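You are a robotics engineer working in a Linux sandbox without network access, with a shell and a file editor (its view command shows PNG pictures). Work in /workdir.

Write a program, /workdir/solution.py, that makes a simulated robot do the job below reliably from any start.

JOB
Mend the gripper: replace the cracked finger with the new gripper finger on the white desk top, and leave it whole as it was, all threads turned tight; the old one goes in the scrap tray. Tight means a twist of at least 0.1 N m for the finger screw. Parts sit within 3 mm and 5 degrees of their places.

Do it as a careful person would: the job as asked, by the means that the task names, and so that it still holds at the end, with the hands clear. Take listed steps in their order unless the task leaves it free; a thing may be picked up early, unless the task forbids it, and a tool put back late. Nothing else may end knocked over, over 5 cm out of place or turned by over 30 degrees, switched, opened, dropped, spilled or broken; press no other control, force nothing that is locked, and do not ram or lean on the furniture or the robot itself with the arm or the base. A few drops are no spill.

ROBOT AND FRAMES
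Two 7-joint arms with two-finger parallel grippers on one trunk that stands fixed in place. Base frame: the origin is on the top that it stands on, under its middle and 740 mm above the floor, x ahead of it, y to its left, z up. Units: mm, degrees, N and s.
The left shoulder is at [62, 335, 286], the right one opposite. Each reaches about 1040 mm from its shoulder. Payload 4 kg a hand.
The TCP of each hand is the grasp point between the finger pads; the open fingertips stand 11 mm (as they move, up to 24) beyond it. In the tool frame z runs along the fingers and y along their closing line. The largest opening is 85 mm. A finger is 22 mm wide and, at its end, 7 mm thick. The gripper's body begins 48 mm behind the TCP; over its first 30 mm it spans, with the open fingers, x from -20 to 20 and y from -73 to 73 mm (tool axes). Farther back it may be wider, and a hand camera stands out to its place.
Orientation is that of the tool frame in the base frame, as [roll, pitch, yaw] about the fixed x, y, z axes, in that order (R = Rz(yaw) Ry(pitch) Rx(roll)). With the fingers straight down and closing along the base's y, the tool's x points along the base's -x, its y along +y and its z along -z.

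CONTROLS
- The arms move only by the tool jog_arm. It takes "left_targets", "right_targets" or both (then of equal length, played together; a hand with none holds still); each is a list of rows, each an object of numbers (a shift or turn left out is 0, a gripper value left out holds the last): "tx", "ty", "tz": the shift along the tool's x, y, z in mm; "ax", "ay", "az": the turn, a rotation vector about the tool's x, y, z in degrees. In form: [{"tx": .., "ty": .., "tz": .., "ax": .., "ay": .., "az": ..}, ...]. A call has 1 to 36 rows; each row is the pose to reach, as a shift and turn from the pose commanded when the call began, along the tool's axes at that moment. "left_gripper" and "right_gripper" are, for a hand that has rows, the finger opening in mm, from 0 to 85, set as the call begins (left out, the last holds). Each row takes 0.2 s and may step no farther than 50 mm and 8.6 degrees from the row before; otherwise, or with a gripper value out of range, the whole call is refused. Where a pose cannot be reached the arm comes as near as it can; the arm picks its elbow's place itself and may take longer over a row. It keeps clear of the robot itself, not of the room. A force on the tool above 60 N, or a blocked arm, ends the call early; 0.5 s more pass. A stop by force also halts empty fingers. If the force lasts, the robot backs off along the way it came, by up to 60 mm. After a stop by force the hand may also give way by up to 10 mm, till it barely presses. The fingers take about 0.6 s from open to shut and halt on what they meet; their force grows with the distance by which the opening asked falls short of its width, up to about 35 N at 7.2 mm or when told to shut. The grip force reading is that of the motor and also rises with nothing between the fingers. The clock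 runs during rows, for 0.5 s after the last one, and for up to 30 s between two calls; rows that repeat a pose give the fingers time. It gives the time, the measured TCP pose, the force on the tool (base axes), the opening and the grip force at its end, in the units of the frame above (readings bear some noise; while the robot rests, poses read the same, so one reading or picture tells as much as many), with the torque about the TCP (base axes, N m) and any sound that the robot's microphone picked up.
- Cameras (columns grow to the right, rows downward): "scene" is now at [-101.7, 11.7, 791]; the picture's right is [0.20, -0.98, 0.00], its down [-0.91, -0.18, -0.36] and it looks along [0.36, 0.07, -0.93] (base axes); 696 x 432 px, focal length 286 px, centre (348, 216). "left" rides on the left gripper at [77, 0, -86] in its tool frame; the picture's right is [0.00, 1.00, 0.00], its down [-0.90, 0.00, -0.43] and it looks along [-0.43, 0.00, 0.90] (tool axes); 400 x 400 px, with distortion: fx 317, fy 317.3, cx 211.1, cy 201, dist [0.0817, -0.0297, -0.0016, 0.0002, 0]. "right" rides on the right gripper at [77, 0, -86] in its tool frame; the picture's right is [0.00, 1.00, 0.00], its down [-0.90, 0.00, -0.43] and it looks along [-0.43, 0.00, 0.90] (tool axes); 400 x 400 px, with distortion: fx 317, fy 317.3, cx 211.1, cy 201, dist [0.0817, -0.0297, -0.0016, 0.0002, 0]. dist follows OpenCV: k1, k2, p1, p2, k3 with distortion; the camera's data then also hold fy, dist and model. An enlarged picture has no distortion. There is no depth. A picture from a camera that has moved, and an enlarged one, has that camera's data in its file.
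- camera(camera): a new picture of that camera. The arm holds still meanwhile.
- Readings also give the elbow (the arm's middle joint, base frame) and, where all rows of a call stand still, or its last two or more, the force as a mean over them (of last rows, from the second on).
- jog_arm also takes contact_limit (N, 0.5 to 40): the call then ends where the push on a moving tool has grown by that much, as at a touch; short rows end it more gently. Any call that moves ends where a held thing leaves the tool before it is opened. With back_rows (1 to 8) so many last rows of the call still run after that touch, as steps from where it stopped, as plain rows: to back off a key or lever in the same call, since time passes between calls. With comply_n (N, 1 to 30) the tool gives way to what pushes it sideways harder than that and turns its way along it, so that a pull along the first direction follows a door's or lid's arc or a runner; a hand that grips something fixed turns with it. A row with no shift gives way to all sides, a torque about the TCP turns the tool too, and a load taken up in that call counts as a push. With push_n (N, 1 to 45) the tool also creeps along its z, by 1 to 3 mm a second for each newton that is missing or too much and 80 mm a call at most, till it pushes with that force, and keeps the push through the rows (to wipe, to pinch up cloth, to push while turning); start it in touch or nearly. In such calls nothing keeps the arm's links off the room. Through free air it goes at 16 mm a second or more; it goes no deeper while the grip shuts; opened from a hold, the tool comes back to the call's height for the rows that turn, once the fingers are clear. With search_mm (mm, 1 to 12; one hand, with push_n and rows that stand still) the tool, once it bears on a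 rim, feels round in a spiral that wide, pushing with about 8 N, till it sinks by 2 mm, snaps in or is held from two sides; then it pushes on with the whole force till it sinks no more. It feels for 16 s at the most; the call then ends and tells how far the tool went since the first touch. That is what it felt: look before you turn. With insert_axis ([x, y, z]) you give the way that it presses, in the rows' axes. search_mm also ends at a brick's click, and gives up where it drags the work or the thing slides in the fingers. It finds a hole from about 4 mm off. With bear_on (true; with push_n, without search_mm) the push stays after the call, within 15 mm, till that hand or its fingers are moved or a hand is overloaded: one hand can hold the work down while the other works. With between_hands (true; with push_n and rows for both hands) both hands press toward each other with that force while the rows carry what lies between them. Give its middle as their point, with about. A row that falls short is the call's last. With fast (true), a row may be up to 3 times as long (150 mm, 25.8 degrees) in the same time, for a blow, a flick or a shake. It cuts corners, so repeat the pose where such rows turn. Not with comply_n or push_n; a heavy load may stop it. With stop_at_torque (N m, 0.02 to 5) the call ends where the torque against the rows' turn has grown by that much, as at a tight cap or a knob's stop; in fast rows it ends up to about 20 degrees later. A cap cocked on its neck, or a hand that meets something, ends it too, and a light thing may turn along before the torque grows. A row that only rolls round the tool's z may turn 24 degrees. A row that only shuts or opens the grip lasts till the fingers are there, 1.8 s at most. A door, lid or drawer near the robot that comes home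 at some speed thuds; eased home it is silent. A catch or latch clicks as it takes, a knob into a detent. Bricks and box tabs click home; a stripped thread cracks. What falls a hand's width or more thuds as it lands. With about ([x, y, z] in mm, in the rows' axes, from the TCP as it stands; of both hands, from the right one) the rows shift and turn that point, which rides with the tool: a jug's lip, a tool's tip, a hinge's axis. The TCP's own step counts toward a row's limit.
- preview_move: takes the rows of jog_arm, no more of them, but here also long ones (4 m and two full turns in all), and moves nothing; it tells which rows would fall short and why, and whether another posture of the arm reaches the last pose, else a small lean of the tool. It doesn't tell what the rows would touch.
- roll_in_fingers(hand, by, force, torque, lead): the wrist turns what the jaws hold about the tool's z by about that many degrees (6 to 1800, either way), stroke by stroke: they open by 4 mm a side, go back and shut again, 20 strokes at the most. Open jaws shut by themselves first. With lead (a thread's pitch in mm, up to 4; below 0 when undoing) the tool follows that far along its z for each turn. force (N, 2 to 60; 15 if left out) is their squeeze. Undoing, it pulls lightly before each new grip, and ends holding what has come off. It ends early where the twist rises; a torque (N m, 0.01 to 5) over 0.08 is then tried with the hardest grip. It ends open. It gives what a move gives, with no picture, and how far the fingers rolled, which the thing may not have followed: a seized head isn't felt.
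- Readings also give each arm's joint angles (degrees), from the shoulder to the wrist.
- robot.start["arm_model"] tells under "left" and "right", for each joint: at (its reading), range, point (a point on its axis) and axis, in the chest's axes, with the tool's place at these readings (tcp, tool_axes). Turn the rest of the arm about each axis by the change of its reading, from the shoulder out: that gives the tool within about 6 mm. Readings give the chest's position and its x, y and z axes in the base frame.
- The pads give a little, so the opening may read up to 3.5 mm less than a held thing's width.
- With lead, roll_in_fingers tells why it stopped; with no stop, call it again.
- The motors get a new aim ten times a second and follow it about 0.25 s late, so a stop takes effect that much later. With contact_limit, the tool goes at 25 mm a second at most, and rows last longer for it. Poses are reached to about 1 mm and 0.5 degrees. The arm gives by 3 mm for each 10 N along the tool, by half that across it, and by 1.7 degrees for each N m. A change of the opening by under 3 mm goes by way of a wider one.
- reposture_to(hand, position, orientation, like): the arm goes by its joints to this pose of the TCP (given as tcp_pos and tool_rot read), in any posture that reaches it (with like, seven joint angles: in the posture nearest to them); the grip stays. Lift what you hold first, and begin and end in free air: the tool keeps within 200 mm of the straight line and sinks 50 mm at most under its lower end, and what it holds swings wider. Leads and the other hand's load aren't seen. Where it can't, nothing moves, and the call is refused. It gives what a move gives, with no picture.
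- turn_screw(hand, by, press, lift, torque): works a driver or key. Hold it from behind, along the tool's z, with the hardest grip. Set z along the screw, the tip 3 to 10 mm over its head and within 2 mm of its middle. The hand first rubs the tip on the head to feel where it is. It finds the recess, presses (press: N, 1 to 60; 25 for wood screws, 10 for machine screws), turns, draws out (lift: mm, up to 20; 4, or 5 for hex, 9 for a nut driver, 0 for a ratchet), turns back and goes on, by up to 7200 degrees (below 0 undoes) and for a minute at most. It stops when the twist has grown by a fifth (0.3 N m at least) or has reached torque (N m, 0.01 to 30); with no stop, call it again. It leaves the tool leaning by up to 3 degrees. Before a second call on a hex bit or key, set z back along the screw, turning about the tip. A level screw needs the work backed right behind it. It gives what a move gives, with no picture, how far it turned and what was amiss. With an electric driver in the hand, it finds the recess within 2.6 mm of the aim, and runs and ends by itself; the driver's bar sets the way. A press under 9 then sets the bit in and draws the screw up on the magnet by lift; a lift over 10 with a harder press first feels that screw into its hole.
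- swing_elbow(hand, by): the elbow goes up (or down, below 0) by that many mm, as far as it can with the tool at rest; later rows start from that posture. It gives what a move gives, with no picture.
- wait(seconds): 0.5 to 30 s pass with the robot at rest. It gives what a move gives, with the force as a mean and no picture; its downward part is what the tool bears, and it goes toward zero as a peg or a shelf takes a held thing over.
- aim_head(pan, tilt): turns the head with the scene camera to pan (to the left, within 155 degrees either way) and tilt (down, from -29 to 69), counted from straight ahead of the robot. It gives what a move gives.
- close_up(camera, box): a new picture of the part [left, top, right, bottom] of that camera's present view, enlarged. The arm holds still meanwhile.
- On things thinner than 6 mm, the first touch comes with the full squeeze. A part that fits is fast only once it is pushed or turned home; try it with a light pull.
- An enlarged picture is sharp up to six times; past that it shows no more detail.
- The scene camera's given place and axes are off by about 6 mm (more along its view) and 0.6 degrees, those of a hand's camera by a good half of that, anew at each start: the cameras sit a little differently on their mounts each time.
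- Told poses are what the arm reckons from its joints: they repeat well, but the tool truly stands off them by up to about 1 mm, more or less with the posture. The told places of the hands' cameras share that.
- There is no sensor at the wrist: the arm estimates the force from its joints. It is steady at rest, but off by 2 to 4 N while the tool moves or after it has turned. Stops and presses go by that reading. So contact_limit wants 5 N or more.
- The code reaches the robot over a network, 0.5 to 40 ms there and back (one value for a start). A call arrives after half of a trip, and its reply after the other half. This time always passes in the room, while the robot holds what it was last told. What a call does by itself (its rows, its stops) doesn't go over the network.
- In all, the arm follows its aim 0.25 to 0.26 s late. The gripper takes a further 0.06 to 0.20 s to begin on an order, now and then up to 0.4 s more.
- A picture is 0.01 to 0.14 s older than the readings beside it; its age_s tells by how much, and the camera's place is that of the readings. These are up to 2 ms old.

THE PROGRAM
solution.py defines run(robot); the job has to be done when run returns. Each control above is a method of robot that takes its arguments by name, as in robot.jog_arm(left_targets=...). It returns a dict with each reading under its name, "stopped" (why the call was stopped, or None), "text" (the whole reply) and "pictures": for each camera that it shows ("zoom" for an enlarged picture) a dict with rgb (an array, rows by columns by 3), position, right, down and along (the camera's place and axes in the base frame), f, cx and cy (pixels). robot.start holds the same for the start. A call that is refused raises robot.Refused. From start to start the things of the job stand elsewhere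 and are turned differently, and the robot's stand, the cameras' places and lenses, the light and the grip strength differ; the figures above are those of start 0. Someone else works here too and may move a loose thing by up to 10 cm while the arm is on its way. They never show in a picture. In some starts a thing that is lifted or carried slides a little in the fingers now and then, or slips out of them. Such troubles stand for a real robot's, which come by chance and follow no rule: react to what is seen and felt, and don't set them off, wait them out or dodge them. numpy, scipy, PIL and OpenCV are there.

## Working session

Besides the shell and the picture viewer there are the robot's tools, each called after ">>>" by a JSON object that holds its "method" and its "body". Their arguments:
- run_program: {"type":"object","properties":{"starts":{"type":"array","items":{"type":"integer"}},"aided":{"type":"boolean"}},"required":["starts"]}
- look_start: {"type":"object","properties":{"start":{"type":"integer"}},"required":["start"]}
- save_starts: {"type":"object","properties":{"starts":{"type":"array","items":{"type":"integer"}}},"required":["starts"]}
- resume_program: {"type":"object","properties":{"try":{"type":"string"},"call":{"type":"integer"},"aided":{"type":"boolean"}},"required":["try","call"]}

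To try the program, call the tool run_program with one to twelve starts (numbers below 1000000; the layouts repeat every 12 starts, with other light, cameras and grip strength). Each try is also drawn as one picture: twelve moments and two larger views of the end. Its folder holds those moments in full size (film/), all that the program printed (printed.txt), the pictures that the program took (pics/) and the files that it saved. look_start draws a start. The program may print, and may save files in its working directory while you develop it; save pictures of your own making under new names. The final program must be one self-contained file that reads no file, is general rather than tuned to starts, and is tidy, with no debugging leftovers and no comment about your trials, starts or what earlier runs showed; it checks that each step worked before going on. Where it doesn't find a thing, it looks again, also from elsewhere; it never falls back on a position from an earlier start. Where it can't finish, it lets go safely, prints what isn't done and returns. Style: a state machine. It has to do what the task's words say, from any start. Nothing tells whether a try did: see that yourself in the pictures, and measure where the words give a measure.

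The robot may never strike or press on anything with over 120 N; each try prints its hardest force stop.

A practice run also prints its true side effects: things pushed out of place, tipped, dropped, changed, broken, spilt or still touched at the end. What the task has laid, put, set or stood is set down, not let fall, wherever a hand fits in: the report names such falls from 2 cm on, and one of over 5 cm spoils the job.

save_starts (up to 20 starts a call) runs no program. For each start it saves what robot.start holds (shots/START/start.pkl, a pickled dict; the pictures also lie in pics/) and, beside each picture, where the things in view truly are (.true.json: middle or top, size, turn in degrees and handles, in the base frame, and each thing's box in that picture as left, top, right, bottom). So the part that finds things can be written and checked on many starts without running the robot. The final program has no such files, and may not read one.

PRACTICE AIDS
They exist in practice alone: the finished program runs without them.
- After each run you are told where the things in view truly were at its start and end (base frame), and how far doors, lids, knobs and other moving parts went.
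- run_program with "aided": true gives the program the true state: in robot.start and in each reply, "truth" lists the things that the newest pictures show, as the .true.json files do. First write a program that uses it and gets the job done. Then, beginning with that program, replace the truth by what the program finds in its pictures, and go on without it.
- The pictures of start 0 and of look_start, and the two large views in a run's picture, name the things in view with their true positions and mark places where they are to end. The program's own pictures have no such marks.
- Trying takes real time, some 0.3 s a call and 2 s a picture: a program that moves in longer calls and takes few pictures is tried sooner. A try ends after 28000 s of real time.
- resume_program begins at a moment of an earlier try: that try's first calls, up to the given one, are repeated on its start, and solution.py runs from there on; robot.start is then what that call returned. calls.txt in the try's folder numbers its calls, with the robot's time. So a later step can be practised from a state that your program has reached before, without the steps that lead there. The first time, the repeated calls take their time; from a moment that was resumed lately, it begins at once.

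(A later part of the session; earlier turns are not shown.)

```bash
cd /workdir; cat src/d_parts.py src/e_bench.py
```

```text
# ---------------------------------------------------------------- the loose parts and how they are held

class Grasp:
    """The tool's pose in a part's frame, the part's width between the pads, and a cost."""

    def __init__(self, pose, width, penalty=0.0):
        self.pose, self.width, self.penalty = pose, width, penalty
        self.opening = 7 + 1.45 * width         # with which the hand comes and goes

    def fits(self, place):
        """Whether it comes from above and keeps the fingertips off the ground."""
        at = place @ self.pose
        return at[2, 2] < -0.45 and apply(at, [(-11, 0, FINGERTIP), (11, 0, FINGERTIP)])[:, 2].min() > 0.5


def either_way(at, back, width, penalty=0.0):
    """Two grasps that come down the z axis of a frame, with the camera on one side and on the other."""
    return [Grasp(at @ downward((0, 0, back), azimuth), width, penalty + azimuth / 300) for azimuth in (0, 180)]


def joined(lists):
    return list(itertools.chain.from_iterable(lists))


def driver_grasps(along, width, penalty=0.0):
    """Across the screwdriver, so far from its rear end."""
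    back = FINGERTIP - min(width, 9)
    return joined(either_way(shift(x=along) @ turn(x=roll) @ turn(y=pitch - DRIVER_DIP), back + abs(roll) / 7 + abs(pitch) / 14,
                             width, penalty + (pitch / 20) ** 2 + (roll / 12) ** 2)
                  for pitch in (0, -12, 12, -24, 24, -34, 34) for roll in (0, -14, 14, -28, 28))


def head_pinches(lean):
    """By the head of a lying screw, the hand leaning toward the head, with the lower corner of the fingertips."""
    inward = 11.0 if abs(lean) < 25 else 3.4
    depth = (4.7 - inward * np.sin(np.radians(abs(lean)))) / np.cos(np.radians(lean))
    at = shift(z=2) @ turn(y=SCREW_TILT - lean) @ shift(x=np.sign(lean) * (11 - inward))
    return either_way(at, FINGERTIP - depth, HEAD_WIDTH, abs(lean) / 30)


# A finger: by the sides of its upright; a fallen one also by its corner, by its foot or by the faces of its upright.
UPRIGHT_GRASPS = joined(either_way(shift(-25, 0, 60) @ turn(y=lean), 15, 22.5, (lean / 28) ** 2)
                        for lean in (0, 15, -15, 30, -30, 45, 60))
FALLEN_GRASPS = joined(
    [either_way(shift(-19, 0, 11) @ turn(y=45), FINGERTIP, 24, 1), either_way(shift(18, 0, 4) @ turn(y=90), 14, 24, 2)]
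    + [either_way(shift(-24, 0, 8) @ turn(y=lean), 14, 24, 1) for lean in (-160, -132, -104)]
    + [either_way(shift(-24.5, 0, 44) @ turn(z=90) @ turn(y=lean), FINGERTIP - 2, 12, 2)
       for lean in (-90, -55, -35, -15, 15, 35, 55, 90)])

# A screw: standing in a finger, clear of the upright; lying, so that its shank sticks out; and in any way at all.
STANDING = SHANK - FOOT         # a loose screw's head stands so high over the foot
SCREW_PLACES = [frame(hole + (0, 0, STANDING)) for hole in HOLES]
STANDING_PINCHES = (either_way(shift(3, 0, -3), FINGERTIP, HEAD_WIDTH)
                    + either_way(shift(1, 0, -0.9) @ turn(y=12), FINGERTIP, HEAD_WIDTH, 2.4))
CORNER_PINCHES = head_pinches(55)
LOOSE_PINCHES = joined([head_pinches(lean) for lean in (0, -35, 35, 55)] + [
    either_way(shift(z=2) @ turn(y=180), FINGERTIP - 1.3, HEAD_WIDTH)] + [
    either_way(shift(0, aside, -4.5) @ turn(y=SCREW_TILT) @ turn(z=90), FINGERTIP - 3, 17, 4) for aside in (0, -7, 7)])

# The screwdriver: by its neck, so that the other hand can take it; a fallen one also by its grip or its shaft.
NECK_WIDTH, HANDLE_WIDTH, SHAFT_WIDTH = 27.0, 33.5, 6.5
NECK_GRASPS = [grasp for grasp in driver_grasps(NECK, NECK_WIDTH) if grasp.pose[0, 2] - 0.1 * grasp.pose[0, 0] < 0.45]
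DRIVER_GRASPS = joined([driver_grasps(NECK, NECK_WIDTH), driver_grasps(22, HANDLE_WIDTH), driver_grasps(52, HANDLE_WIDTH),
                        driver_grasps(130, SHAFT_WIDTH, 6), driver_grasps(170, SHAFT_WIDTH, 9)])

# The first of a part's rests is how it is wanted; from tipped it sinks into a rest from which it can be righted.
Part = namedtuple("Part", "rests tipped grasps balls")
FINGER_PART = Part(FINGER_RESTS, resting(FINGER, turn(x=42) @ FINGER_RESTS[-1]), UPRIGHT_GRASPS + FALLEN_GRASPS,
                   np.vstack([balls_along((-22, 0, 4), (22, 0, 4), 3, 14), balls_along((-22, 0, 28), (-25, 0, 58), 2, 15)]))
PARTS = {"new finger": FINGER_PART, "old finger": FINGER_PART,
         "screw": Part(SCREW_RESTS, shift(z=12) @ turn(y=130), LOOSE_PINCHES, balls_along((0, 0, 0), (0, 0, -8), 2, 6)),
         "screwdriver": Part([shift(z=13) @ turn(y=DRIVER_DIP) @ shift(x=-NECK)], None, DRIVER_GRASPS,
                             np.vstack([balls_along((14, 0, 0), (96, 0, 0), 5, 17), balls_along((120, 0, 0), (200, 0, 0), 5, 5)]))}
FINGER_BOXES = [((0, 0, 4), (32, 12, 4)), ((-23, 0, 39), (9, 12, 31))]
BOXES = {"seat": [((-49, 0, -69), (98, 60, 5)), ((-49, 0, -41), (88, 27, 30)), ((-49, 0, -2), (86, 17, 10)),
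                  ((-24, 0, 36), (9, 13, 34)), ((-74, 0, 36), (9, 13, 34))],
         "tray": [((68, 0, 14), (2, 55, 14)), ((-68, 0, 14), (2, 55, 14)), ((0, 53, 14), (70, 2, 14)), ((0, -53, 14), (70, 2, 14))],
         "screwdriver": [((109, 0, 0), (95, 16, 16))], "screw": [((0, 0, -4), (5, 5, 9))],
         "new finger": FINGER_BOXES, "old finger": FINGER_BOXES}


def load_of(thing, grasp):
    """The balls of a held part, in the tool frame."""
    return moved_balls(inverse(grasp.pose), PARTS[thing].balls)


def middle_of(thing, pose):
    return apply(pose, PARTS[thing].balls[:, :3].mean(0)) if thing in PARTS else pose[:3, 3]

# ---------------------------------------------------------------- the bench: finding, fetching and putting things

SURE = 0.85                 # the least score at which a thing counts as found
LOOK_BACK = 130.0           # a hand looks at a part from so far before its grasp
DESK_CORNERS = [(x, y, 0) for x in (-90, 700) for y in (-520, 520)]
Option = namedtuple("Option", "cost hand poses joints detail stopover", defaults=[None])


def option(hand, poses, penalty=0.0, detail=None, **circumstances):
    cost, joints = hand.plan(poses, **circumstances)
    return Option(cost + penalty, hand, poses, joints, detail)


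def dearer(way, by):
    return way._replace(cost=way.cost + by)


def least(options):
    return min((each.cost for each in options), default=np.inf)


def cheapest(options, purpose):
    best = min(options, key=lambda each: each.cost, default=None)
    if best is None or not np.isfinite(best.cost):
        raise Blocked(f"no arm can reach {purpose}")
    return best


def with_free_hand(options, purpose):
    best = cheapest(options, purpose)
    if best.hand.held:
        raise HandNeeded
    return best


def way_down(hand, place, grasp, near):
    """How a hand puts a part in a place: down from above, then back along its fingers."""
    at = place @ grasp.pose
    return option(hand, [raised(at, 80), at, at @ shift(z=-LOOK_BACK)], 0.0, grasp, opening=grasp.opening, load=NOTHING, near=near)


def is_propped(thing, pose):
    """Whether it is the screwdriver and leans on something."""
    return thing == "screwdriver" and apply(pose, [(CAP, 0, -5), (NECK, 0, 0)])[:, 2].max() > 21


def ground_under(finger):
    """The height of what a finger with this pose rests on."""
    return round(apply(finger, np.vstack(FINGER))[:, 2].min())


class Bench:
    """The two hands, the cameras and what is known of the things on the desk."""

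    def __init__(self, robot):
        self.link, self.room = Link(robot), Room()
        self.hands = left, right = [Hand(name, self.link, self.room) for name in ("left", "right")]
        left.other, right.other = right, left
        self.head = Eye("scene", self.link)
        self.eyes = {hand: Eye(hand.name, self.link, hand.pose) for hand in self.hands}
        self.places = {}            # thing -> its pose when last seen
        self.lost = set()           # things that are there no more
        self.misses = []            # points where a closer look did not bear out what was seen
        self.bare = self.room.bare  # the newest map of the bare desk
        self.seats = {}             # calibrated hand -> the cracked finger's seat as that hand reckons it

    def note(self, thing, pose):
        self.places[thing] = pose
        self.lost.discard(thing)
        if "finger" not in thing or self.support(thing) != "seat":
            self.room.things[thing] = [(pose @ frame(middle), half) for middle, half in BOXES[thing]]
            self.room.claim([thing], 15)
        if thing == "seat":
            self.room.middle = apply(pose, BOXES["seat"][0][0])

    def mislay(self, thing, where=None):
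        self.lost.add(thing)
        self.room.things.pop(thing, None)
        if where is not None:
            self.places[thing] = frame(where)

    def holder(self, thing):
        return next((hand for hand in self.hands if hand.held == thing), None)

    def support(self, finger):
        """What a finger rests on, as far as is known."""
        if finger not in self.places or finger in self.lost or self.holder(finger):
            return None
        return {TRAY_FLOOR: "tray", POCKET_FLOOR: "seat"}.get(ground_under(self.places[finger]), "desk")

    def park_both(self):
        for hand in sorted(self.hands, key=lambda hand: -hand.pose[2, 3]):
            hand.park(hand.other.body())

    # looking

    def view(self, hand, point, half):
        return self.eyes[hand].close(hand.pose, point, half)

    def panorama(self):
        view = self.head.panorama(DESK_CORNERS)
        self.bare = find_bare(view)
        self.room.bare = np.maximum(self.room.bare, self.bare)
        return view

    def overlook(self, point, earlier=()):
        """Brings a hand's camera high over the point, well away from those of earlier views; returns the hand."""
        def sameness(hand, pose):
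            camera = apply(pose, self.eyes[hand].mount[:3, 3])
            return sum(max(0.0, 6 - norm(camera - view.pose[:3, 3]) / 25) for view in earlier)

        options = [option(hand, [pose], hand.busy + 3 * (hand not in self.seats) + sameness(hand, pose)
                          + distance(hand.pose, pose) / 300 + norm(aside) / 150)
                   for hand in self.hands for azimuth in range(0, 360, 45)
                   for aside in ((0, 0, 0), (0, -100, 0), (0, 100, 0), (120, 0, 0), (240, 0, 0))
                   for pose in [level((*point[:2], 480 if hand.held else 360), azimuth) @ downward(aside, 0)]]
        best = cheapest(options, "a place to look from")
        best.hand.go(best.poses[0], best.joints)
        return best.hand

    def candidates(self, thing, view):
        """(score, pose) of what looks like the thing, best first."""
        room = self.room
        if "finger" in thing:
            found = find_loose_fingers(view, "tan" if thing == "old finger" else "orange", self.places["seat"])
        elif thing == "screw":
            found = [(score + 0.04 * (look_up(room.bare, pose[:3, 3]) > 12), pose) for score, pose in find_screws(view)
                     if gap_to_boxes(pose[:3, 3], room.boxes(but=["screw", "tray"])) > 7]
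        else:
            found = {"seat": find_mounts, "tray": find_trays, "screwdriver": find_drivers}[thing](view)
        found = [(score - 0.07 * any(norm(pose[:3, 3] - miss) < 30 for miss in self.misses), pose) for score, pose in found
                 if not self.seats or thing == "screwdriver" or room.knows(pose[:3, 3])]
        last = self.places[thing][:3, 3] if thing in self.places else np.full(3, 1e4)
        return sorted(found, key=lambda each: -each[0] - 0.03 * (norm(each[1][:3, 3] - last) < 30))

    def spot(self, thing, view, hand=None):
        """Notes the thing's pose if the view shows it clearly; given the hand that sees it, enlarges what is doubtful."""
        found = self.candidates(thing, view)
        if thing == "screwdriver" and thing in self.lost:
            return bool(found) and self.size_up(apply(found[0][1], (NECK, 0, 0)))
        if found and found[0][0] > SURE:
            self.note(thing, found[0][1])
            return True
        return hand is not None and thing in PARTS and any(
            self.spot(thing, self.close_view(hand, thing, pose)) for score, pose in found[:4] if score > 0.5)

    def close_view(self, hand, thing, pose):
        return self.view(hand, middle_of(thing, pose), 14 + np.ptp(PARTS[thing].balls[:, :3], axis=0).max())

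    def look(self, hand, thing):
        return self.spot(thing, self.eyes[hand].wide(), hand)

    def size_up(self, point):
        """Looks at a fallen screwdriver from three sides, since it may lean on something."""
        views = []
        for _ in range(3):
            views.append(self.eyes[self.overlook(point, views)].wide())
            greens = [middle for _, middle in views[-1].blobs(views[-1].mask("green"), 60, 60, 4000, whole=False)]
            point = np.mean(greens, axis=0) if greens else point
        score, pose = fit_driver(views)
        if score < 0.7:
            return False
        lying = level(apply(pose, (NECK, 0, 0)) * (1, 1, 0), heading(pose[:3, 0])) @ PARTS["screwdriver"].rests[0]
        self.note("screwdriver", pose if is_propped("screwdriver", pose) else lying)
        return True

    def search(self, thing, panorama=None):
        """Looks for the thing with the head's camera, then with the hands' from ever farther afield."""
        if panorama is None:
            self.park_both()
            panorama = self.panorama()
        if self.spot(thing, panorama) or any(self.look(hand, thing) for hand in self.hands):
            return
        middle = self.places.get(thing, self.places.get("seat", shift(250)))[:2, 3]
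        grid = sorted(itertools.product((100, 320, 540), (-440, -220, 0, 220, 440)), key=lambda at: norm(at - middle))
        doubtful = [pose[:2, 3] for score, pose in self.candidates(thing, panorama)[:2] if score > 0.5]
        for point in doubtful[:1] + [middle] + doubtful[1:] + grid:
            try:
                hand = self.overlook(point)
            except Blocked:
                continue
            view = self.eyes[hand].wide()
            self.room.bare = np.maximum(self.room.bare, find_bare(view))
            if self.spot(thing, view, hand):
                return
        raise Missing(f"the {thing} is nowhere to be seen")

    def calibrate(self, hand):
        """Finds the errors of the hand's camera by looking at the cracked finger's screws from all round."""
        seat = self.places["seat"]
        heads = HOLES + (0, 0, HEAD_RIM)
        stops = []
        for azimuth, heights in ((-100, (100, 130)), (-50, (176, 140)), (0, (100, 130)), (50, (176, 140)), (100, (100, 130))):
            options = [option(hand, [seat @ downward((9, 0, height), azimuth + aside)], rank + abs(aside) / 15, opening=85)
                       for rank, height in enumerate(heights) for aside in (0, -15, 15)]
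            best = min(options, key=lambda each: each.cost)
            if best.cost < 5:
                stops.append(best)
        if len(stops) < 4:
            return
        if norm(stops[0].joints - hand.joints) > norm(stops[-1].joints - hand.joints):
            stops.reverse()
        hand.go(raised(stops[0].poses[0], 40), np.vstack([hand.plan([raised(stops[0].poses[0], 40)] + stops[0].poses)[1]]
                                                         + [stop.joints for stop in stops]))
        found = find_fingers(self.view(hand, apply(seat, (0, 0, 20)), 75), "tan", POCKET_FLOOR, FINGER_RESTS[:1])
        score, seen = max(found, key=lambda each: each[0], default=(0, None))
        if score < 0.8 or distance(seen, seat) > 40:
            self.search("seat")
            raise Trouble("the cracked finger is not where it seemed to be")
        over = seen @ inverse(seat)
        sightings = []
        for stop in stops:
            try:
                hand.travel(over @ stop.poses[0], stop.joints[0])
            except Blocked:
                continue
            view = self.view(hand, apply(seen, heads.mean(0)), 30)
            places, clearness = find_circles(view, seen, heads, HEAD_WIDTH, 14)
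            if clearness.min() > 0.3:
                sightings.append((view, view.pixels(places)))
        if len(sightings) < 3:
            raise Trouble("the cracked finger's screws cannot be made out")
        seen = adjust(sightings, seen)[1]
        sightings = [(view, view.pixels(find_circles(view, seen, heads, HEAD_WIDTH, 2)[0])) for view, _ in sightings]
        correction, seen, misfit = adjust(sightings, seen)
        if misfit > 0.7:
            raise Trouble(f"the views of the {hand.name} camera do not agree")
        if not self.seats:          # the head's camera errs alike for all that it has seen
            for thing in self.places:
                self.note(thing, frame((seen - seat)[:3, 3]) @ self.places[thing])
        self.eyes[hand].correction, self.seats[hand] = correction, seen
        for thing in ("seat", "old finger"):
            self.note(thing, seen)

    # fetching and putting

    def picks(self, thing, pose, grasps, near=None):
        """The ways to take up a part that has this pose; each begins with a pose to look from."""
        for hand, grasp in itertools.product(self.hands, grasps):
            if grasp.fits(pose):
                way = way_down(hand, pose, grasp, near or [thing])
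                if np.isfinite(way.cost):
                    yield Option(way.cost + grasp.penalty + hand.busy, hand, way.poses[::-1], way.joints[::-1], grasp)

    def free_spots(self, point):
        """Some free points of the desk, near the work and near this point."""
        bare = GROUND[::4, ::4][self.bare[::4, ::4] > 45]
        spots = []
        for spot in bare[np.argsort(norm(bare - point) + 2 * np.maximum(look_up(self.room.remote, bare), 0))]:
            if len(spots) < 12 and all(norm(spot - other) > 65 for other in spots) and gap_to_boxes(spot, self.room.boxes()) > 42:
                spots.append(spot)
        return spots

    def has_room(self, thing, place):
        balls = moved_balls(place, PARTS[thing].balls)
        gaps = np.minimum(look_up(self.bare, balls), gap_to_boxes(balls[:, :3], self.room.boxes(but=[thing])) - 10)
        return (gaps - balls[:, 3]).min() > 5

    def stopovers(self, thing, pose, onward):
        """The ways to put a part elsewhere on the desk, so that onward has a way from there, or soon will."""
        part = PARTS[thing]
        picks = sorted(self.picks(thing, pose, part.grasps), key=lambda pick: pick.cost)[:50]
        wanted, lying = part.rests[0], max(part.rests, key=lambda rest: rest[2, :3] @ pose[2, :3])
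        righting = [grasp for grasp in part.grasps if grasp.fits(wanted)]
        prospects = [(wanted, lambda place: least(onward(place)))]
        if lying is not wanted:
            prospects += [(part.tipped, lambda place: 40), (lying, lambda place: 20 + least(self.picks(thing, place, righting)))]
        for spot, yaw, (rest, prospect) in itertools.product(self.free_spots(middle_of(thing, pose)), range(0, 360, 45), prospects):
            place = level(spot, yaw) @ rest
            ways = [dearer(pick, way_down(pick.hand, place, pick.detail, [thing]).cost)
                    for pick in picks if pick.detail.fits(place)] if self.has_room(thing, place) else []
            if np.isfinite(least(ways)):
                yield dearer(cheapest(ways, "the desk"), prospect(place) + distance(pose, place) / 150)._replace(stopover=place)

    def approach(self, thing, options_for):
        """Brings a hand over the thing, looking again until it lies where the plan has it.

        options_for gives the ways to deal with the thing at a pose; each begins with a pose to look from."""
        for attempt in range(6):
            planned = self.places[thing]
            options = list(options_for(planned))
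            if attempt == 0 and not np.isfinite(least(options)) and not is_propped(thing, planned):
                self.look(self.overlook(planned[:3, 3]), thing)
                continue
            best = (cheapest if thing == "tray" else with_free_hand)(options, f"the {thing}")
            best.hand.go(best.poses[0], best.joints)
            if not best.hand.held:
                best.hand.release(best.detail.opening)
            if is_propped(thing, planned):
                return best
            if not self.look(best.hand, thing):
                best.hand.shunned.append(best.poses[0])
                self.misses.append(planned[:3, 3])
                self.search(thing)
            elif distance(planned, self.places[thing]) < 30 or thing == "tray" and norm((planned - self.places[thing])[:3, 3]) < 25:
                return best
        raise Trouble(f"the {thing} does not stay where it was seen")

    def fetch(self, thing, onward):
        """Grips a part: for its goal if onward has a way there, else for a stopover. Returns the hand."""
        def options(pose):
            direct = [] if is_propped(thing, pose) else list(onward(pose))
            return direct if np.isfinite(least(direct)) else self.stopovers(thing, pose, onward)

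        best = self.approach(thing, options)
        hand, grasp, seen = best.hand, best.detail, self.places[thing]
        hand.move(seen @ grasp.pose @ shift(z=-70))
        if is_propped(thing, seen):
            self.mislay(thing)
        elif self.spot(thing, self.close_view(hand, thing, seen)) and distance(seen, self.places[thing]) > 15:
            raise Trouble(f"the {thing} is not quite where it seemed to be")
        at = self.places[thing] @ grasp.pose
        hand.move(at @ shift(z=-32))
        if hand.feel(at @ shift(z=10 * is_propped(thing, seen)), 4.0) and difference(hand.pose, at)[0][2] > 8:
            hand.shunned.append(best.poses[0])
            raise Trouble(f"something is in the way of the {thing}")
        hand.take(thing, grasp, best.stopover)
        self.lost.discard(thing)
        self.room.things.pop(thing, None)
        return hand

    def put(self, hand, place, near):
        """Sets the held part down in a place, and draws the hand back to look from."""
        thing, best = hand.held, cheapest([way_down(hand, place, hand.grasp, near)], f"a place for the {hand.held}")
        if distance(hand.aim, best.poses[0]) > 5:
            hand.go(best.poses[0], best.joints)
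        hand.set_down(best.poses[1])
        self.note(thing, place)
        hand.move(best.poses[2])

    def put_aside(self, hand):
        """Lowers whatever the hand holds onto a free spot, as flat as it can, and lets it go."""
        options = []
        for spot, azimuth, lean in itertools.product(self.free_spots(hand.pose[:3, 3]), range(0, 360, 60), (0, 30, 60)):
            pose = turn(z=azimuth) @ turn(y=lean) @ turn(x=180)
            load = moved_balls(pose, hand.load)
            at = frame(spot - (*load[:, :2].mean(0), (load[:, 2] - load[:, 3]).min())) @ pose
            options.append(option(hand, [raised(at, 80), at], moved_balls(at, hand.load)[:, 2].mean() / 10))
        thing, best = hand.held, cheapest(options, "a free spot")
        hand.go(best.poses[0], best.joints)
        hand.set_down(raised(best.poses[1], -5))
        self.mislay(thing, hand.pose[:3, 3])
        hand.move(best.poses[0], step=25)
```

```bash
cd /workdir; cat src/f_driver.py
```

```text
# ---------------------------------------------------------------- the screwdriver
# One hand picks it up by the neck and passes it to the other, which holds it from behind.

TIP_AT_PALM = (0.0, 0.0, 156.0)     # the tip in the tool frame when the rear end touches the palm
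COLLAR_AT, COLLAR_RIM = 49.0, 10.3  # the green collar's front edge: its place along the tool, and its radius
BLACK_END = 0.8                     # seen from the hand, the tip seems to end so much too early
STROKE = 49.0                       # half of a stroke: a quarter turn and the bit's play
PRESS = 2.6                         # the bit is aimed so far below where it rests
SEATED, LOOSE = 0.8, 5.3            # the tip's height over the foot in a seated and in a loose screw
NUDGES = np.array([(0, 0)] + [turn(z=angle)[:2, 0] * reach for reach in (1.6, 3) for angle in range(0, 360, 60)])
TWIST = 0.35                        # N m at which tightening stops


class Screwdriver:
    """Fetching, using and putting back the screwdriver."""

    def __init__(self, bench):
        self.bench = bench
        self.home = None            # where it was first picked up and has to lie in the end
        self.tip = np.array(TIP_AT_PALM)
        self.collar = 0.0           # how far the collar stands off the tool's axis, along the pads
        self.width = None           # the jaws' opening when the tip was last measured
        self.upsets = 0             # how often the work has had to stop with the present grip
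        self.sight = None           # the camera's line to the black tip, in the tool frame
        self.azimuth = None         # the middle of the strokes
        self.place = None           # where the axis of the screw being turned meets the foot
        self.entry = np.zeros(2)    # how far from there the recess takes the tip as a stroke begins
        self.entries = []           # the same for each stroke since the screw was last looked at
        self.heights = [SEATED, SEATED]     # of the tip over the foot, in each screw

    @property
    def hand(self):
        return self.bench.holder("screwdriver")

    @property
    def from_behind(self):
        return self.hand.grasp.pose[0, 2] > 0.9

    @property
    def astray(self):
        """Whether it has yet to be put back."""
        if self.home is None or self.hand or "screwdriver" in self.bench.lost:
            return self.home is not None
        offset, spin = difference(*(pose @ shift(x=DRIVER_LENGTH / 2) for pose in (self.home, self.bench.places["screwdriver"])))
        return norm(offset) > 30 or norm(spin) > 18

    @property
    def bit(self):
        """The frame at the tip, z along the shaft, in the tool frame."""
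        collar = (self.collar, self.tip[1] * COLLAR_AT / self.tip[2], COLLAR_AT)
        return frame(self.tip) @ turn(*np.degrees(np.cross((0, 0, 1), unit(self.tip - collar))))

    @property
    def well_held(self):
        """Whether the handle lies about straight and central between the pads."""
        at_pads = apply(self.bit, (0, 0, -self.tip[2]))
        return norm(self.tip[:2]) < 11 and abs(at_pads[0]) < 6.5 and self.hand.opening < HANDLE_WIDTH + 1

    @property
    def rear_grasp(self):
        return Grasp(shift(x=DRIVER_LENGTH) @ turn(y=90) @ inverse(self.bit), HANDLE_WIDTH)

    def upright(self, point, azimuth):
        """The tool pose that holds the screwdriver plumb with its tip at the point."""
        return downward(point, azimuth) @ inverse(self.bit)

    # from the desk to the working hand and back

    def work_options(self, hand):
        seat = self.bench.seats[hand]
        outward, load = heading(seat[:3, 0]), load_of("screwdriver", self.rear_grasp)
        for aside in range(-140, 141, 20):
            azimuth = outward + aside
            poses = [self.upright(apply(seat, (9, 0, 90)), outward + np.clip(aside, -100, 100))]
            poses += [self.upright(apply(seat, hole + (0, 0, rise)), azimuth + swing)
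                      for hole, rise in zip(HOLES, (30, 0)) for swing in (-STROKE, STROKE)]
            yield option(hand, poses, abs(aside) / 200, azimuth, opening=HANDLE_WIDTH, load=load, near=["seat"])

    def way_home(self, hand, grasp):
        return dearer(way_down(hand, self.home, grasp, ["screwdriver"]), grasp.penalty)

    def ways_home(self, hand):
        return [self.way_home(hand, grasp) for grasp in NECK_GRASPS]

    def meeting(self, picker, grasp):
        """Where the two hands can both hold it, as low and as near to the middle of the work as may be.

        The pads that hold it from behind lie under and over it, so that its weight cannot swing it between them."""
        worker, room, behind = picker.other, self.bench.room, self.rear_grasp
        spots = [((max(look_up(room.remote, (x, y)) + 40, 0) / 45) ** 2 + abs(y) / 150 + z / 70, (x, y, z))
                 for x in range(200, 500, 50) for y in (-80, 0, 80) for z in (260, 320, 380, 440)]
        toward = heading(picker.arm.shoulder - worker.arm.shoulder)
        load, best = load_of("screwdriver", grasp), (np.inf,)
        for remoteness, spot in sorted(spots):
            if remoteness + 1.5 > best[0]:
                break
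            for aside, dip, roll in itertools.product((-30, 0, 30), (25, 40, 55), (-25, 0, 25)):
                pose = level(spot, toward + aside) @ turn(y=dip) @ turn(x=roll) @ shift(x=-60)
                at = pose @ grasp.pose
                neck = option(picker, [at @ shift(z=-70), at], remoteness, opening=grasp.opening, load=load)
                for quarter in range(4 if neck.cost < best[0] else 0):
                    at = pose @ turn(x=90 * quarter) @ behind.pose
                    rear = option(worker, [at @ shift(z=-90), at], 10 * abs(at[2, 0]), opening=behind.opening, load=NOTHING)
                    if neck.cost + rear.cost < best[0]:
                        others = picker.body(neck.joints, grasp.opening, NOTHING)
                        if worker.clearance(rear.joints, worker.tool_balls(behind.opening, NOTHING), others).min() > 3:
                            best = (neck.cost + rear.cost, neck, rear)
        if not np.isfinite(best[0]):
            raise Trouble("the hands cannot meet to pass the screwdriver")
        return best[1:]

    def pick_up(self, sequel):
        """Lifts it by the neck, shunning cramped postures; sequel gives the cost of what follows a hand's grasp."""
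        hand = self.bench.fetch("screwdriver", lambda pose: [
            dearer(pick, 2 * max(pick.cost - 6, 0) + sequel(pick.hand, pick.detail))
            for pick in self.bench.picks("screwdriver", pose, NECK_GRASPS)])
        if self.home is None:
            self.home = self.bench.places["screwdriver"]
        hand.lift()

    def pass_on(self):
        """From the hand at its neck to the other one, which takes it from behind."""
        picker, worker = self.hand, self.hand.other
        self.tip, self.collar, self.upsets = np.array(TIP_AT_PALM), 0.0, 0
        neck, rear = self.meeting(picker, picker.grasp)
        picker.go(neck.poses[1], neck.joints[1:])
        worker.release(self.rear_grasp.opening)
        worker.travel(rear.poses[0], rear.joints[0])
        worker.move(rear.poses[1] @ shift(z=-60))
        if worker.press(rear.poses[1] @ shift(z=-10), 9) > 4:
            worker.move(rear.poses[0])
            self.bench.put_aside(picker)
            raise Trouble("the screwdriver's handle did not enter the jaws")
        worker.touch(rear.poses[1] @ shift(z=12), 6, 1.5)
        worker.take("screwdriver", self.rear_grasp)
        picker.release()
        picker.move(neck.poses[0])

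    def pass_back(self):
        worker, picker = self.hand, self.hand.other
        grasp = cheapest(self.ways_home(picker), "the screwdriver's place").detail
        neck, rear = self.meeting(picker, grasp)
        worker.go(rear.poses[1], rear.joints[1:])
        picker.release(grasp.opening)
        picker.travel(neck.poses[0], neck.joints[0])
        picker.move(neck.poses[1] @ shift(z=-40))
        if picker.press(neck.poses[1], 9) > 5 or not picker.shut_on("screwdriver", grasp):
            picker.move(neck.poses[0])
            self.bench.put_aside(worker)
            raise Trouble("the screwdriver's neck did not enter the jaws")
        worker.release()
        worker.move(rear.poses[0])

    def lay_down(self):
        hand = self.hand
        self.bench.put(hand, self.home, ["screwdriver"])
        if not self.bench.look(hand, "screwdriver"):
            self.bench.mislay("screwdriver")

    # at the screws

    def set_length(self, length):
        origin, ray = self.sight
        black = origin + ray * (length - BLACK_END - origin[2]) / ray[2]
        self.tip = black + BLACK_END * unit(black)

    def sight_tip(self, hover):
        """Looks at the tip over bare desk until two views agree; returns the camera's line to it, or None."""
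        hand, views, last = self.hand, [], None
        offsets = sorted(itertools.product(range(-180, 181, 45), repeat=2), key=norm)
        for spot in (shift(*offset) @ hover.poses[0] for offset in offsets):
            tip, camera = apply(spot, [self.tip, self.bench.eyes[hand].mount[:3, 3]])
            behind = np.linspace(tip, tip + (tip - camera) * tip[2] / (camera - tip)[2], 20)
            if gap_to_boxes(behind, self.bench.room.boxes()).min() < 12 or hand.plan([hand.aim, spot])[0] > hover.cost + 4:
                continue
            hand.move(spot)
            views.append(self.bench.view(hand, apply(hand.pose, self.tip), 28))
            pixel = find_bit(views, views[-1].pixel_size(tip))
            if pixel is not None and last is not None and norm(pixel - last) < 2:
                return apply(inverse(hand.pose), views[-1].pose[:3, 3]), views[-1].ray(pixel) @ hand.pose[:3, :3]
            if len(views) == 6:
                break
            last = pixel
        return None

    def sight_collar(self):
        """How far the collar stands off the tool's axis toward the camera, or None."""
        hand = self.hand
        view = self.bench.view(hand, apply(hand.pose, (COLLAR_RIM, 0, COLLAR_AT)), 30)
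        greens = view.mask("green")
        rows = np.nonzero(greens.sum(1) * view.pixel_size(apply(hand.pose, (0, 0, COLLAR_AT))) > 4)[0]
        if len(rows) == 0:
            return None
        origin = apply(inverse(hand.pose), view.pose[:3, 3])
        ray = view.ray((np.nonzero(greens[rows[0]])[0].mean(), rows[0])) @ hand.pose[:3, :3]
        return origin[0] + ray[0] * (COLLAR_AT - origin[2]) / ray[2] - COLLAR_RIM

    def measure(self):
        """Finds the tip in the hand, by sight and by a touch on the finger's foot; tells whether the grip will do."""
        hand = self.hand
        best = cheapest(self.work_options(hand), "the screws")
        self.azimuth, self.entry = best.detail, np.zeros(2)
        hand.go(best.poses[0], best.joints)
        self.sight, collar, self.width = self.sight_tip(best), self.sight_collar(), hand.opening
        self.collar = self.collar if collar is None else collar
        if self.sight is None or collar is None:
            return False
        self.set_length(self.tip[2])
        if not self.well_held or self.upsets >= 3:
            return False
        foot = apply(self.bench.seats[hand], (9, 7, FOOT))
        hand.move(self.upright(foot + (0, 0, 82), self.azimuth))
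        hand.move(self.upright(foot + (0, 0, 14), self.azimuth))
        touched = hand.feel(self.upright(foot - (0, 0, 12), self.azimuth))
        length = self.tip[2] + apply(hand.pose, self.tip)[2] - foot[2]
        self.draw_out()
        if not touched or abs(length - TIP_AT_PALM[2]) > 14:
            raise Trouble("the screwdriver's tip did not meet the foot")
        self.set_length(length)
        return True

    def ready(self):
        """Measures the tip unless the grip has stayed as it was since the last time; tells whether the grip will do."""
        return self.width is not None and abs(self.hand.opening - self.width) < 0.7 or self.measure()

    def aim_at(self, index):
        """Finds a screw's place by looking at it with the tip right above it."""
        hand = self.hand
        seat = self.bench.seats[hand]
        outward = heading(seat[:3, 0])
        rim = np.array([0, 0, HEAD_RIM + self.heights[index] - SEATED])
        head = HOLES[index] + rim
        hand.move(raised(hand.aim, max(seat[2, 3] + 40 - apply(hand.aim, self.tip)[2], 0)))
        hand.move(self.upright(apply(seat, head + (0, 0, 32)), outward + np.clip(wrap(self.azimuth - outward), -100, 100)))
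        places, clearness = find_circles(self.bench.view(hand, apply(seat, head), 20), seat, [head], HEAD_WIDTH, 3)
        if clearness[0] < 0.25:
            raise Trouble("a screw's head is not where it should be")
        self.place, self.entries = places[0] - rim, []

    def over_screw(self, rise, swing):
        return self.upright(self.place + (0, 0, rise), self.azimuth + swing)

    def tip_offset(self, pose):
        return apply(pose, self.tip) - self.place

    def straighten_arm(self):
        """Brings the elbow back where the strokes have let it wander toward something."""
        hand, pose = self.hand, raised(self.hand.aim, 30)
        postures = hand.plan([pose], near=["seat"])[1]
        now, planned = (hand.elbow_room(joints) for joints in (hand.joints, postures[0]))
        if now < min(60, planned - 15):
            hand.move(pose)
            hand.reposture(pose, postures[0])

    def set_in(self, height, swing):
        """Lifts the bit, turns it back to this angle and sets it into the recess, feeling round if it misses."""
        hand = self.hand
        now = wrap(heading(hand.aim[:3, 0]) - self.azimuth)
        poses = hand.line(self.over_screw(height + 5, now), 12)
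        poses += [shift(*self.entry) @ self.over_screw(height + 5.5, angle)
                  for angle in np.linspace(now, swing, int(abs(now - swing) / 8.3) + 2)]
        for nudge in NUDGES:
            stopped = hand.play(poses)
            aside = shift(*self.entry + nudge - 0.8 * (self.tip_offset(hand.pose) - self.tip_offset(hand.aim))[:2])
            if stopped or hand.play([aside @ self.over_screw(height + rise, swing) for rise in (1, -PRESS)]):
                raise Trouble("the screwdriver met something on its way into the screw")
            reached = self.tip_offset(hand.pose)
            if reached[2] < height - 1.5:
                break
            if reached[2] < height + 2.1:
                self.entry = self.entry + 0.7 * (reached[:2] - self.entry)
                self.entries.append(self.entry)
                if norm(self.entry) > 3.5 or norm(self.entry - self.entries[:3][-1]) > 2.2:
                    raise Trouble("the screwdriver has shifted in the jaws")
                return
            poses = [raised(hand.aim, PRESS + 5.5), poses[-1]]
        raise Trouble("the screwdriver does not find the recess")

    def stroke(self, index, way, twist):
        """A quarter turn of a screw (way 1 undoes, -1 tightens); tells whether the turn was stopped."""
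        hand, height = self.hand, self.heights[index]
        self.straighten_arm()
        self.set_in(height, -way * STROKE)
        turning = [self.over_screw(height - PRESS, way * angle) for angle in np.linspace(-STROKE, STROKE, 13)[1:]]
        stopped = hand.play(turning, stop_at_torque=twist)
        reached = self.tip_offset(hand.pose)[2]
        if abs(reached - height) > 1.8:
            raise Trouble("the screwdriver has left the recess")
        self.heights[index] = np.clip(reached, SEATED - 0.6, LOOSE + 0.6)
        return stopped is not None

    def draw_out(self):
        self.hand.move(raised(self.hand.pose, 30))

    def undo(self, index):
        """Turns a screw out until it rises no more; where a nearly free one binds, it is not forced."""
        self.aim_at(index)
        history = []
        while len(history) < 6 or np.mean(history[-3:]) - np.mean(history[-6:-3]) > 0.25 or history[-1] < LOOSE - 1:
            if len(history) > 10 and history[-1] - history[-10] < 0.5:
                raise Trouble("the screw does not come up")
            self.stroke(index, 1, TWIST if self.heights[index] > LOOSE - 2 else 4 * TWIST)
            history.append(self.heights[index])
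        self.draw_out()

    def run_in(self, index, until):
        """Turns a screw in until the tip is down to that height, or until it is tight; tells whether it is."""
        self.aim_at(index)
        history, stops = [], 0
        while stops < 2 and self.heights[index] > until:
            if len(history) > 10 and history[-10] - history[-1] < 0.5:
                raise Trouble("the screw does not go in")
            stops += self.stroke(index, -1, TWIST) and self.heights[index] < SEATED + 0.8
            history.append(self.heights[index])
        self.draw_out()
        return stops == 2
```

```bash
cd /workdir; cat src/g_job.py
```

```text
# ---------------------------------------------------------------- the job

TRIES = 8                   # a state is given up when it has come round so often without any progress
CLEAR = 0.2                 # the least clearness at which a hole or a screw's head counts as seen
BOTH = frozenset({0, 1})    # the outer and the inner screw
SCREWING = ("undo_screws", "tighten_screws", "check_screws")


def foot_views(hand, finger):
    """Poses from which a hand sees both holes of a standing finger."""
    return [option(hand, [above], hand.busy + distance(hand.pose, above) / 100 + lean / 12, load=NOTHING)
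            for azimuth in (-100, -50, 0, 50, 100) for lean in (0, 12)
            for above in [finger @ turn(y=lean) @ downward((9, 0, 112), azimuth)]]


class Job:
    """The state machine. Each state does one step, checks it and returns the name of the next state."""

    def __init__(self, robot):
        self.bench = Bench(robot)
        self.driver = Screwdriver(self.bench)
        self.state = "decide"
        self.visits = Counter()
        self.stages = set()             # how far the work has been at any time
        self.done = {"count_screws"}    # the states whose work is done
        self.undone, self.left = set(), set(BOTH)                       # screws of the old finger
        self.filled, self.tight, self.checked = set(), set(), set()     # screws of the new one

    def run(self):
        while self.state != "done":
            self.visits[self.state] += 1
            try:
                self.state = getattr(self, self.state)()
            except HandNeeded:
                self.state = "pass_driver_back"
            except (Trouble, ArithmeticError, LookupError, ValueError) as trouble:
                self.state = self.react(trouble)
        left = [work for _, done, work in self.steps() if not done]
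        left += ["put the screwdriver back"] if self.driver.astray else []
        print(f"Not done: {'; '.join(left)}." if left else "The gripper is mended.")

    def steps(self):
        """(state, whether its work is done, that work) in their order."""
        bench, done = self.bench, self.done
        scrapped = bench.support("old finger") == "tray" and (not self.left or bench.places["old finger"][2, 2] > 0.99)
        return [("rise", "rise" in done, "raise the hands"),
                ("survey", "survey" in done, "find the things"),
                ("calibrate", "calibrate" in done, "measure the gripper"),
                ("undo_screws", self.undone == BOTH, "undo the screws"),
                ("take_old_finger", scrapped, "put the cracked finger in the scrap tray"),
                ("take_new_finger", bench.support("new finger") == "seat", "fit the new finger"),
                ("align_new_finger", "align_new_finger" in done, "align the new finger"),
                ("count_screws", "count_screws" in done, "see which screws are in"),
                ("take_screw" if self.left else "take_loose_screw", self.filled == BOTH, "put both screws in the new finger"),
                ("tighten_screws", self.tight == BOTH, "tighten both screws"),
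                ("check_screws", self.checked == BOTH, "check that both screws are tight"),
                ("inspect", "inspect" in done, "check the work")]

    def next_step(self):
        bench, driver = self.bench, self.driver
        if any(hand.held and hand.stopover is not None for hand in bench.hands):
            return "stop_over"
        for thing, state in (("old finger", "scrap_old_finger"), ("new finger", "fit_new_finger"), ("screw", "set_screw")):
            if bench.holder(thing):
                return state
        if bench.lost - {"screw"}:
            return "find_lost"
        state = next((state for state, done, _ in self.steps() if not done), "leave")
        needs_driver = state in SCREWING
        if driver.hand and not driver.from_behind:
            return "pass_driver" if needs_driver else "lay_driver"
        if needs_driver:
            return state if driver.hand else "pick_driver"
        if driver.astray and (state in ("inspect", "leave") or self.visits[state] >= TRIES / 2):
            return "pass_driver_back" if driver.hand else "retrieve_driver"
        return state

    def decide(self):
        """Chooses the next step by what the hands hold and by what is done."""
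        stage = (*(done for _, done, _ in self.steps()), len(self.filled), *np.round(self.driver.heights))
        if stage not in self.stages and not self.visits["give_up"]:
            self.stages.add(stage)
            self.visits.clear()
        state = "give_up" if self.visits["give_up"] else self.next_step()
        state = state if self.visits[state] < TRIES else "give_up"
        return state if self.visits[state] < TRIES else "done"

    def finished(self):
        self.done.add(self.state)
        return "decide"

    # when something has gone wrong

    def react(self, trouble):
        print(f"{self.state}: {trouble}")
        self.driver.upsets += self.state in SCREWING
        if isinstance(trouble, Slip):
            self.bench.mislay(trouble.thing, trouble.where)
            if trouble.thing == "screw":
                self.left = set(BOTH)
        if isinstance(trouble, Missing):
            self.visits[self.state] += TRIES // 3
        return "decide" if self.state == "recover" else "recover"

    def recover(self):
        for hand in sorted(self.bench.hands, key=lambda hand: hand.busy):
            hand.back_off()
        return "decide"

    def find_lost(self):
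        self.bench.search(min(self.bench.lost - {"screw"}))
        return "decide"

    def stop_over(self):
        hand = next(hand for hand in self.bench.hands if hand.held and hand.stopover is not None)
        try:
            self.bench.put(hand, hand.stopover, [hand.held])
        except Blocked:
            self.bench.put_aside(hand)
        return "decide"

    def give_up(self):
        """Puts down what the hands hold, the screwdriver in its place if that can be done."""
        for hand in sorted(self.bench.hands, key=lambda hand: hand.held == "screwdriver"):
            if hand.held == "screwdriver" and hand.stopover is None and self.visits["give_up"] < TRIES / 2:
                return "pass_driver_back" if self.driver.from_behind else "lay_driver"
            if hand.held:
                self.bench.put_aside(hand)
        return self.leave()

    # getting to know the bench

    def rise(self):
        hands = self.bench.hands
        for hand in hands:
            rise = np.clip(hand.home[2, 3] - hand.aim[2, 3], 0, 150)
            with contextlib.suppress(FellShort):
                hand.move(shift(*0.6 * rise * unit((hand.arm.shoulder - hand.aim[:3, 3])[:2]), rise) @ hand.aim)
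        for hand in sorted(hands, key=lambda hand: -abs(hand.pose[1, 3])):
            hand.travel(hand.home, hand.plan([hand.home])[1][0])
        return self.finished()

    def survey(self):
        bench = self.bench
        bench.link.call("aim_head", pan=0, tilt=69)
        panorama = bench.panorama()
        for eye in bench.eyes.values():
            eye.wide()
        for thing in ("seat", "tray", "new finger", "screwdriver"):
            if thing not in bench.places:
                bench.search(thing, panorama)
        bench.room.claim(bench.room.things)
        return self.finished()

    def calibrate(self):
        bench = self.bench
        for hand in sorted(bench.hands, key=lambda hand: norm(bench.places["screwdriver"][:3, 3] - hand.arm.shoulder)):
            if hand not in bench.seats and (not bench.seats or self.visits["calibrate"] < TRIES / 2):
                bench.calibrate(hand)
        if not bench.seats:
            raise Trouble("no hand reaches the cracked finger")
        return self.finished()

    # the screwdriver

    def efforts(self):
        """For each hand, the cost of working the screwdriver with it while the other one does the rest."""
        bench, driver = self.bench, self.driver
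        chores = [] if self.undone == BOTH else [
            list(self.new_finger_ways(bench.places["new finger"])),
            [way for _, place in self.tray_places(bench.places["tray"]) for way in self.screw_ways(place, 1)]]
        efforts = dict.fromkeys(bench.hands, np.inf)
        for hand in bench.seats:
            missed = any(least(way for way in ways if way.hand is not hand) > least(ways) + BUSY for ways in chores)
            way_back = 0.0 if driver.home is None else least(driver.ways_home(hand.other))
            efforts[hand] = least(driver.work_options(hand)) + BUSY * missed + way_back
        return efforts

    def pick_driver(self):
        efforts = self.efforts()
        self.driver.pick_up(lambda hand, _: efforts[hand.other])
        return "decide"

    def retrieve_driver(self):
        """Picks up a fallen screwdriver that is needed no more."""
        driver = self.driver
        passed = {hand: 3 * BUSY + least(driver.ways_home(hand)) for hand in self.bench.hands}
        driver.pick_up(lambda hand, grasp: min(driver.way_home(hand, grasp).cost, passed[hand]))
        return "decide"

    def pass_driver(self):
        self.driver.pass_on()
        return "decide"

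    def pass_driver_back(self):
        self.driver.pass_back()
        return "lay_driver"

    def regrip_driver(self):
        self.driver.pass_back()
        return "pass_driver"

    def lay_driver(self):
        driver = self.driver
        if not np.isfinite(driver.way_home(driver.hand, driver.hand.grasp).cost):
            driver.pass_on()
            driver.pass_back()
        driver.lay_down()
        return "decide"

    def undo_screws(self):
        self.driver.width = None
        for index in sorted(BOTH - self.undone):
            if not self.driver.ready():
                return "regrip_driver"
            self.driver.undo(index)
            self.undone.add(index)
        return "decide"

    def tighten_screws(self):
        self.driver.width = None
        for index, until in ((1, LOOSE - 2), (0, -np.inf), (1, -np.inf)):
            if index not in self.tight and self.driver.heights[index] > until:
                if not self.driver.ready():
                    return "regrip_driver"
                if self.driver.run_in(index, until):
                    self.tight.add(index)
        return "decide"

    def check_screws(self):
        """Tries both screws once more, with the tip measured anew."""
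        self.driver.width = None
        for index in sorted(BOTH - self.checked):
            if not self.driver.ready():
                return "regrip_driver"
            self.driver.run_in(index, -np.inf)
            self.checked.add(index)
        return "decide"

    # the fingers

    def way_to_seat(self, hand, thing, grasp):
        """How a hand puts the new finger on its seat, or a screw in the next hole, the inner one first.

        A screw that is held askew may go in somewhat tilted."""
        place = self.bench.seats[hand] @ (SCREW_PLACES[max(BOTH - self.filled, default=1)] if thing == "screw" else np.eye(4))
        tilts = (0, 7, 15, 22) if thing == "screw" and grasp.pose[2, 2] > -0.95 else (0,)
        return min((dearer(way_down(hand, place @ turn(y=-tilt), grasp, ["seat"]), (tilt / 9) ** 2) for tilt in tilts),
                   key=lambda way: way.cost)

    def transfers(self, thing, pose, grasps, near=None):
        """The ways to take up a part that also serve to put it in its place on the gripper."""
        for pick in self.bench.picks(thing, pose, grasps, near):
            if pick.hand in self.bench.seats:
                there = self.way_to_seat(pick.hand, thing, pick.detail)
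                yield dearer(pick, there.cost + np.nan_to_num(np.abs(there.joints[0] - pick.joints[-1]).max()) / 70)

    def new_finger_ways(self, pose):
        return self.transfers("new finger", pose, UPRIGHT_GRASPS)

    def screw_ways(self, finger, index):
        return self.transfers("screw", finger @ SCREW_PLACES[index], STANDING_PINCHES, ["old finger"])

    def tray_places(self, tray):
        """(cost of fetching its screws, pose) of the ways for the old finger to stand in the tray."""
        places = [level((*tray[:2, 3], TRAY_FLOOR), yaw) for yaw in range(0, 360, 30)]
        return [(least(self.screw_ways(place, 1)), place) for place in places]

    def view_foot(self, hand, finger):
        best = cheapest(foot_views(hand, finger), "a place to look at the finger from")
        hand.go(best.poses[0], best.joints)
        return self.bench.view(hand, apply(finger, HOLES.mean(0) + (0, 0, 4)), 30)

    def sight_screws(self, hand, finger):
        """The places of the loose screws in a standing finger, by their holes."""
        view = self.view_foot(hand, finger)
        heads, clearness = find_circles(view, finger, HOLES + (0, 0, STANDING + HEAD_RIM), HEAD_WIDTH, 6)
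        return {index: heads[index] - (0, 0, HEAD_RIM) for index in BOTH if clearness[index] > CLEAR and shows_steel(view, heads[index])}

    def take_old_finger(self):
        bench = self.bench
        places, mounted = self.tray_places(bench.places["tray"]), bench.support("old finger") == "seat"

        @functools.lru_cache(None)
        def sequel(hand, grasp):
            return min(cost + way_down(hand, place, grasp, ["old finger"]).cost for cost, place in places)

        def onward(pose):
            picks = bench.picks("old finger", pose, UPRIGHT_GRASPS, ["seat"] if mounted else None)
            return [dearer(pick, sequel(pick.hand, pick.detail)) for pick in picks if pick.hand in bench.seats or not mounted]

        hand = bench.fetch("old finger", onward)
        at = hand.aim
        if mounted and hand.press(raised(at, 14), 12) > 4:
            hand.move(at, step=3)
            hand.release()
            self.undone.clear()
            raise Trouble("a screw still holds the cracked finger")
        hand.lift()
        return "decide"

    def scrap_old_finger(self):
        bench, hand = self.bench, self.bench.holder("old finger")

        def options(tray):
            for (cost, place), aside in itertools.product(self.tray_places(tray), (-115, 115)):
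                at = place @ hand.grasp.pose
                poses = [at @ shift(35, aside, -240), raised(at, 140), at, at @ shift(z=-LOOK_BACK)]
                yield option(hand, poses, cost + distance(hand.pose, poses[0]) / 200, place, load=NOTHING, near=["old finger"])

        best = bench.approach("tray", options)
        place = level((*bench.places["tray"][:2, 3], TRAY_FLOOR), heading(best.detail[:3, 0]))
        for height in (140, 80):
            hand.move(raised(place @ hand.grasp.pose, height))
        bench.put(hand, place, ["old finger"])
        return "decide"

    def take_new_finger(self):
        self.bench.fetch("new finger", self.new_finger_ways).lift()
        return "decide"

    def fit_new_finger(self):
        hand = self.bench.holder("new finger")
        self.bench.put(hand, self.bench.seats[hand], ["seat"])
        return "decide"

    def align_new_finger(self):
        """Shifts the new finger until its holes lie over the threads."""
        bench = self.bench
        looks = {hand: least(foot_views(hand, seat)) for hand, seat in bench.seats.items()}
        best = with_free_hand([dearer(self.way_to_seat(hand, "new finger", grasp), grasp.penalty + looks[hand])
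                               for hand in bench.seats for grasp in UPRIGHT_GRASPS], "the new finger")
        hand, grasp, seat, finger = best.hand, best.detail, bench.seats[best.hand], bench.places["new finger"]
        for tolerance in (0.6, 0.6, 0.7, 0.7, 0.8, 0.8):
            holes, clearness = find_circles(self.view_foot(hand, finger), finger, HOLES, HOLE_WIDTH, 5)
            if clearness.min() < CLEAR:
                bench.mislay("new finger")
                raise Trouble("the new finger's holes are not to be seen")
            if norm(holes - apply(seat, HOLES)).max() < tolerance:
                return self.finished()
            finger = level(holes.mean(0), heading(holes[0] - holes[1])) @ frame(-HOLES.mean(0))
            hand.travel(raised(finger @ grasp.pose, 40), best.joints[0])
            hand.move(finger @ grasp.pose @ shift(z=-28), grasp.opening)
            hand.move(finger @ grasp.pose, step=14)
            hand.take("new finger", grasp)
            seated, finger = seat @ inverse(finger) @ hand.pose, seat
            hand.move(raised(seated, 2))
            hand.press(raised(seated, -1.5), 10)
            hand.release()
            bench.note("new finger", seat)
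            hand.move(raised(hand.aim, 40))
        raise Trouble("the new finger does not come to lie over the threads")

    # the screws

    def take_screw(self):
        """Pinches a screw out of the old finger, if one is still there."""
        bench, index = self.bench, max(self.left)
        best = bench.approach("old finger", lambda pose: self.screw_ways(pose, index))
        hand, grasp, finger = best.hand, best.detail, bench.places["old finger"]
        screws = self.sight_screws(hand, finger)
        self.left = set(screws)
        if index in screws:
            at = level(screws[index], heading(finger[:3, 0])) @ grasp.pose
            hand.travel(raised(at, 80), best.joints[2])
            hand.move(raised(at, 16))
            hand.move(at, step=6)
            hand.take("screw", grasp)
            hand.grasp = Grasp(grasp.pose @ shift(x=difference(at, hand.pose)[0][0]), grasp.width)
            self.left.remove(index)
            hand.lift()
        return "decide"

    def take_loose_screw(self):
        """Picks up a screw that has fallen; if there is none, the old finger gets another look."""
        bench = self.bench
        try:
            if "screw" not in bench.places or "screw" in bench.lost:
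                bench.search("screw")
            bench.fetch("screw", lambda pose: self.transfers("screw", pose, CORNER_PINCHES)).lift()
        except Missing:
            bench.mislay("screw")
            self.left = set(BOTH)
            self.done.discard("count_screws")
            raise
        return "decide"

    def set_screw(self):
        hand = self.bench.holder("screw")
        there = cheapest([self.way_to_seat(hand, "screw", hand.grasp)], "the new finger")
        self.done.discard("count_screws")
        hand.go(there.poses[0], there.joints)
        at = there.poses[1]
        above = frame((at @ inverse(hand.grasp.pose))[:3, 2] * (SHANK, SHANK, 0)) @ at      # with its tip over the hole
        hand.move(raised(above, 14), step=25)
        for across, along in ((0, 0), (0, 0.9), (0, -0.9), (0.8, 0), (-0.8, 0), (0, 1.8), (0, -1.8), (0, 2.7), (0, -2.7)):
            aim = at @ shift(along, across)
            hand.move(raised(above @ shift(along, across), FOOT + 2.5))
            if hand.press(raised(between(above, at, 0.2) @ shift(along, across), FOOT - 3), 9) < 1.4:
                break
        else:
            raise Trouble("the screw does not find its hole")
        hand.press(raised(aim, -2), 9)
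        hand.move(hand.pose)
        hand.release()
        self.bench.mislay("screw")
        hand.move(raised(aim, 90))
        return "decide"

    def count_screws(self):
        seats = self.bench.seats
        hand = with_free_hand([view for hand in seats for view in foot_views(hand, seats[hand])], "the new finger").hand
        self.filled = set(self.sight_screws(hand, seats[hand]))
        self.driver.heights = [LOOSE, LOOSE]
        return self.finished()

    # the end

    def inspect(self):
        self.bench.search("old finger")
        return self.finished()

    def leave(self):
        self.bench.park_both()
        return "done"


def run(robot):
    Job(robot).run()
```

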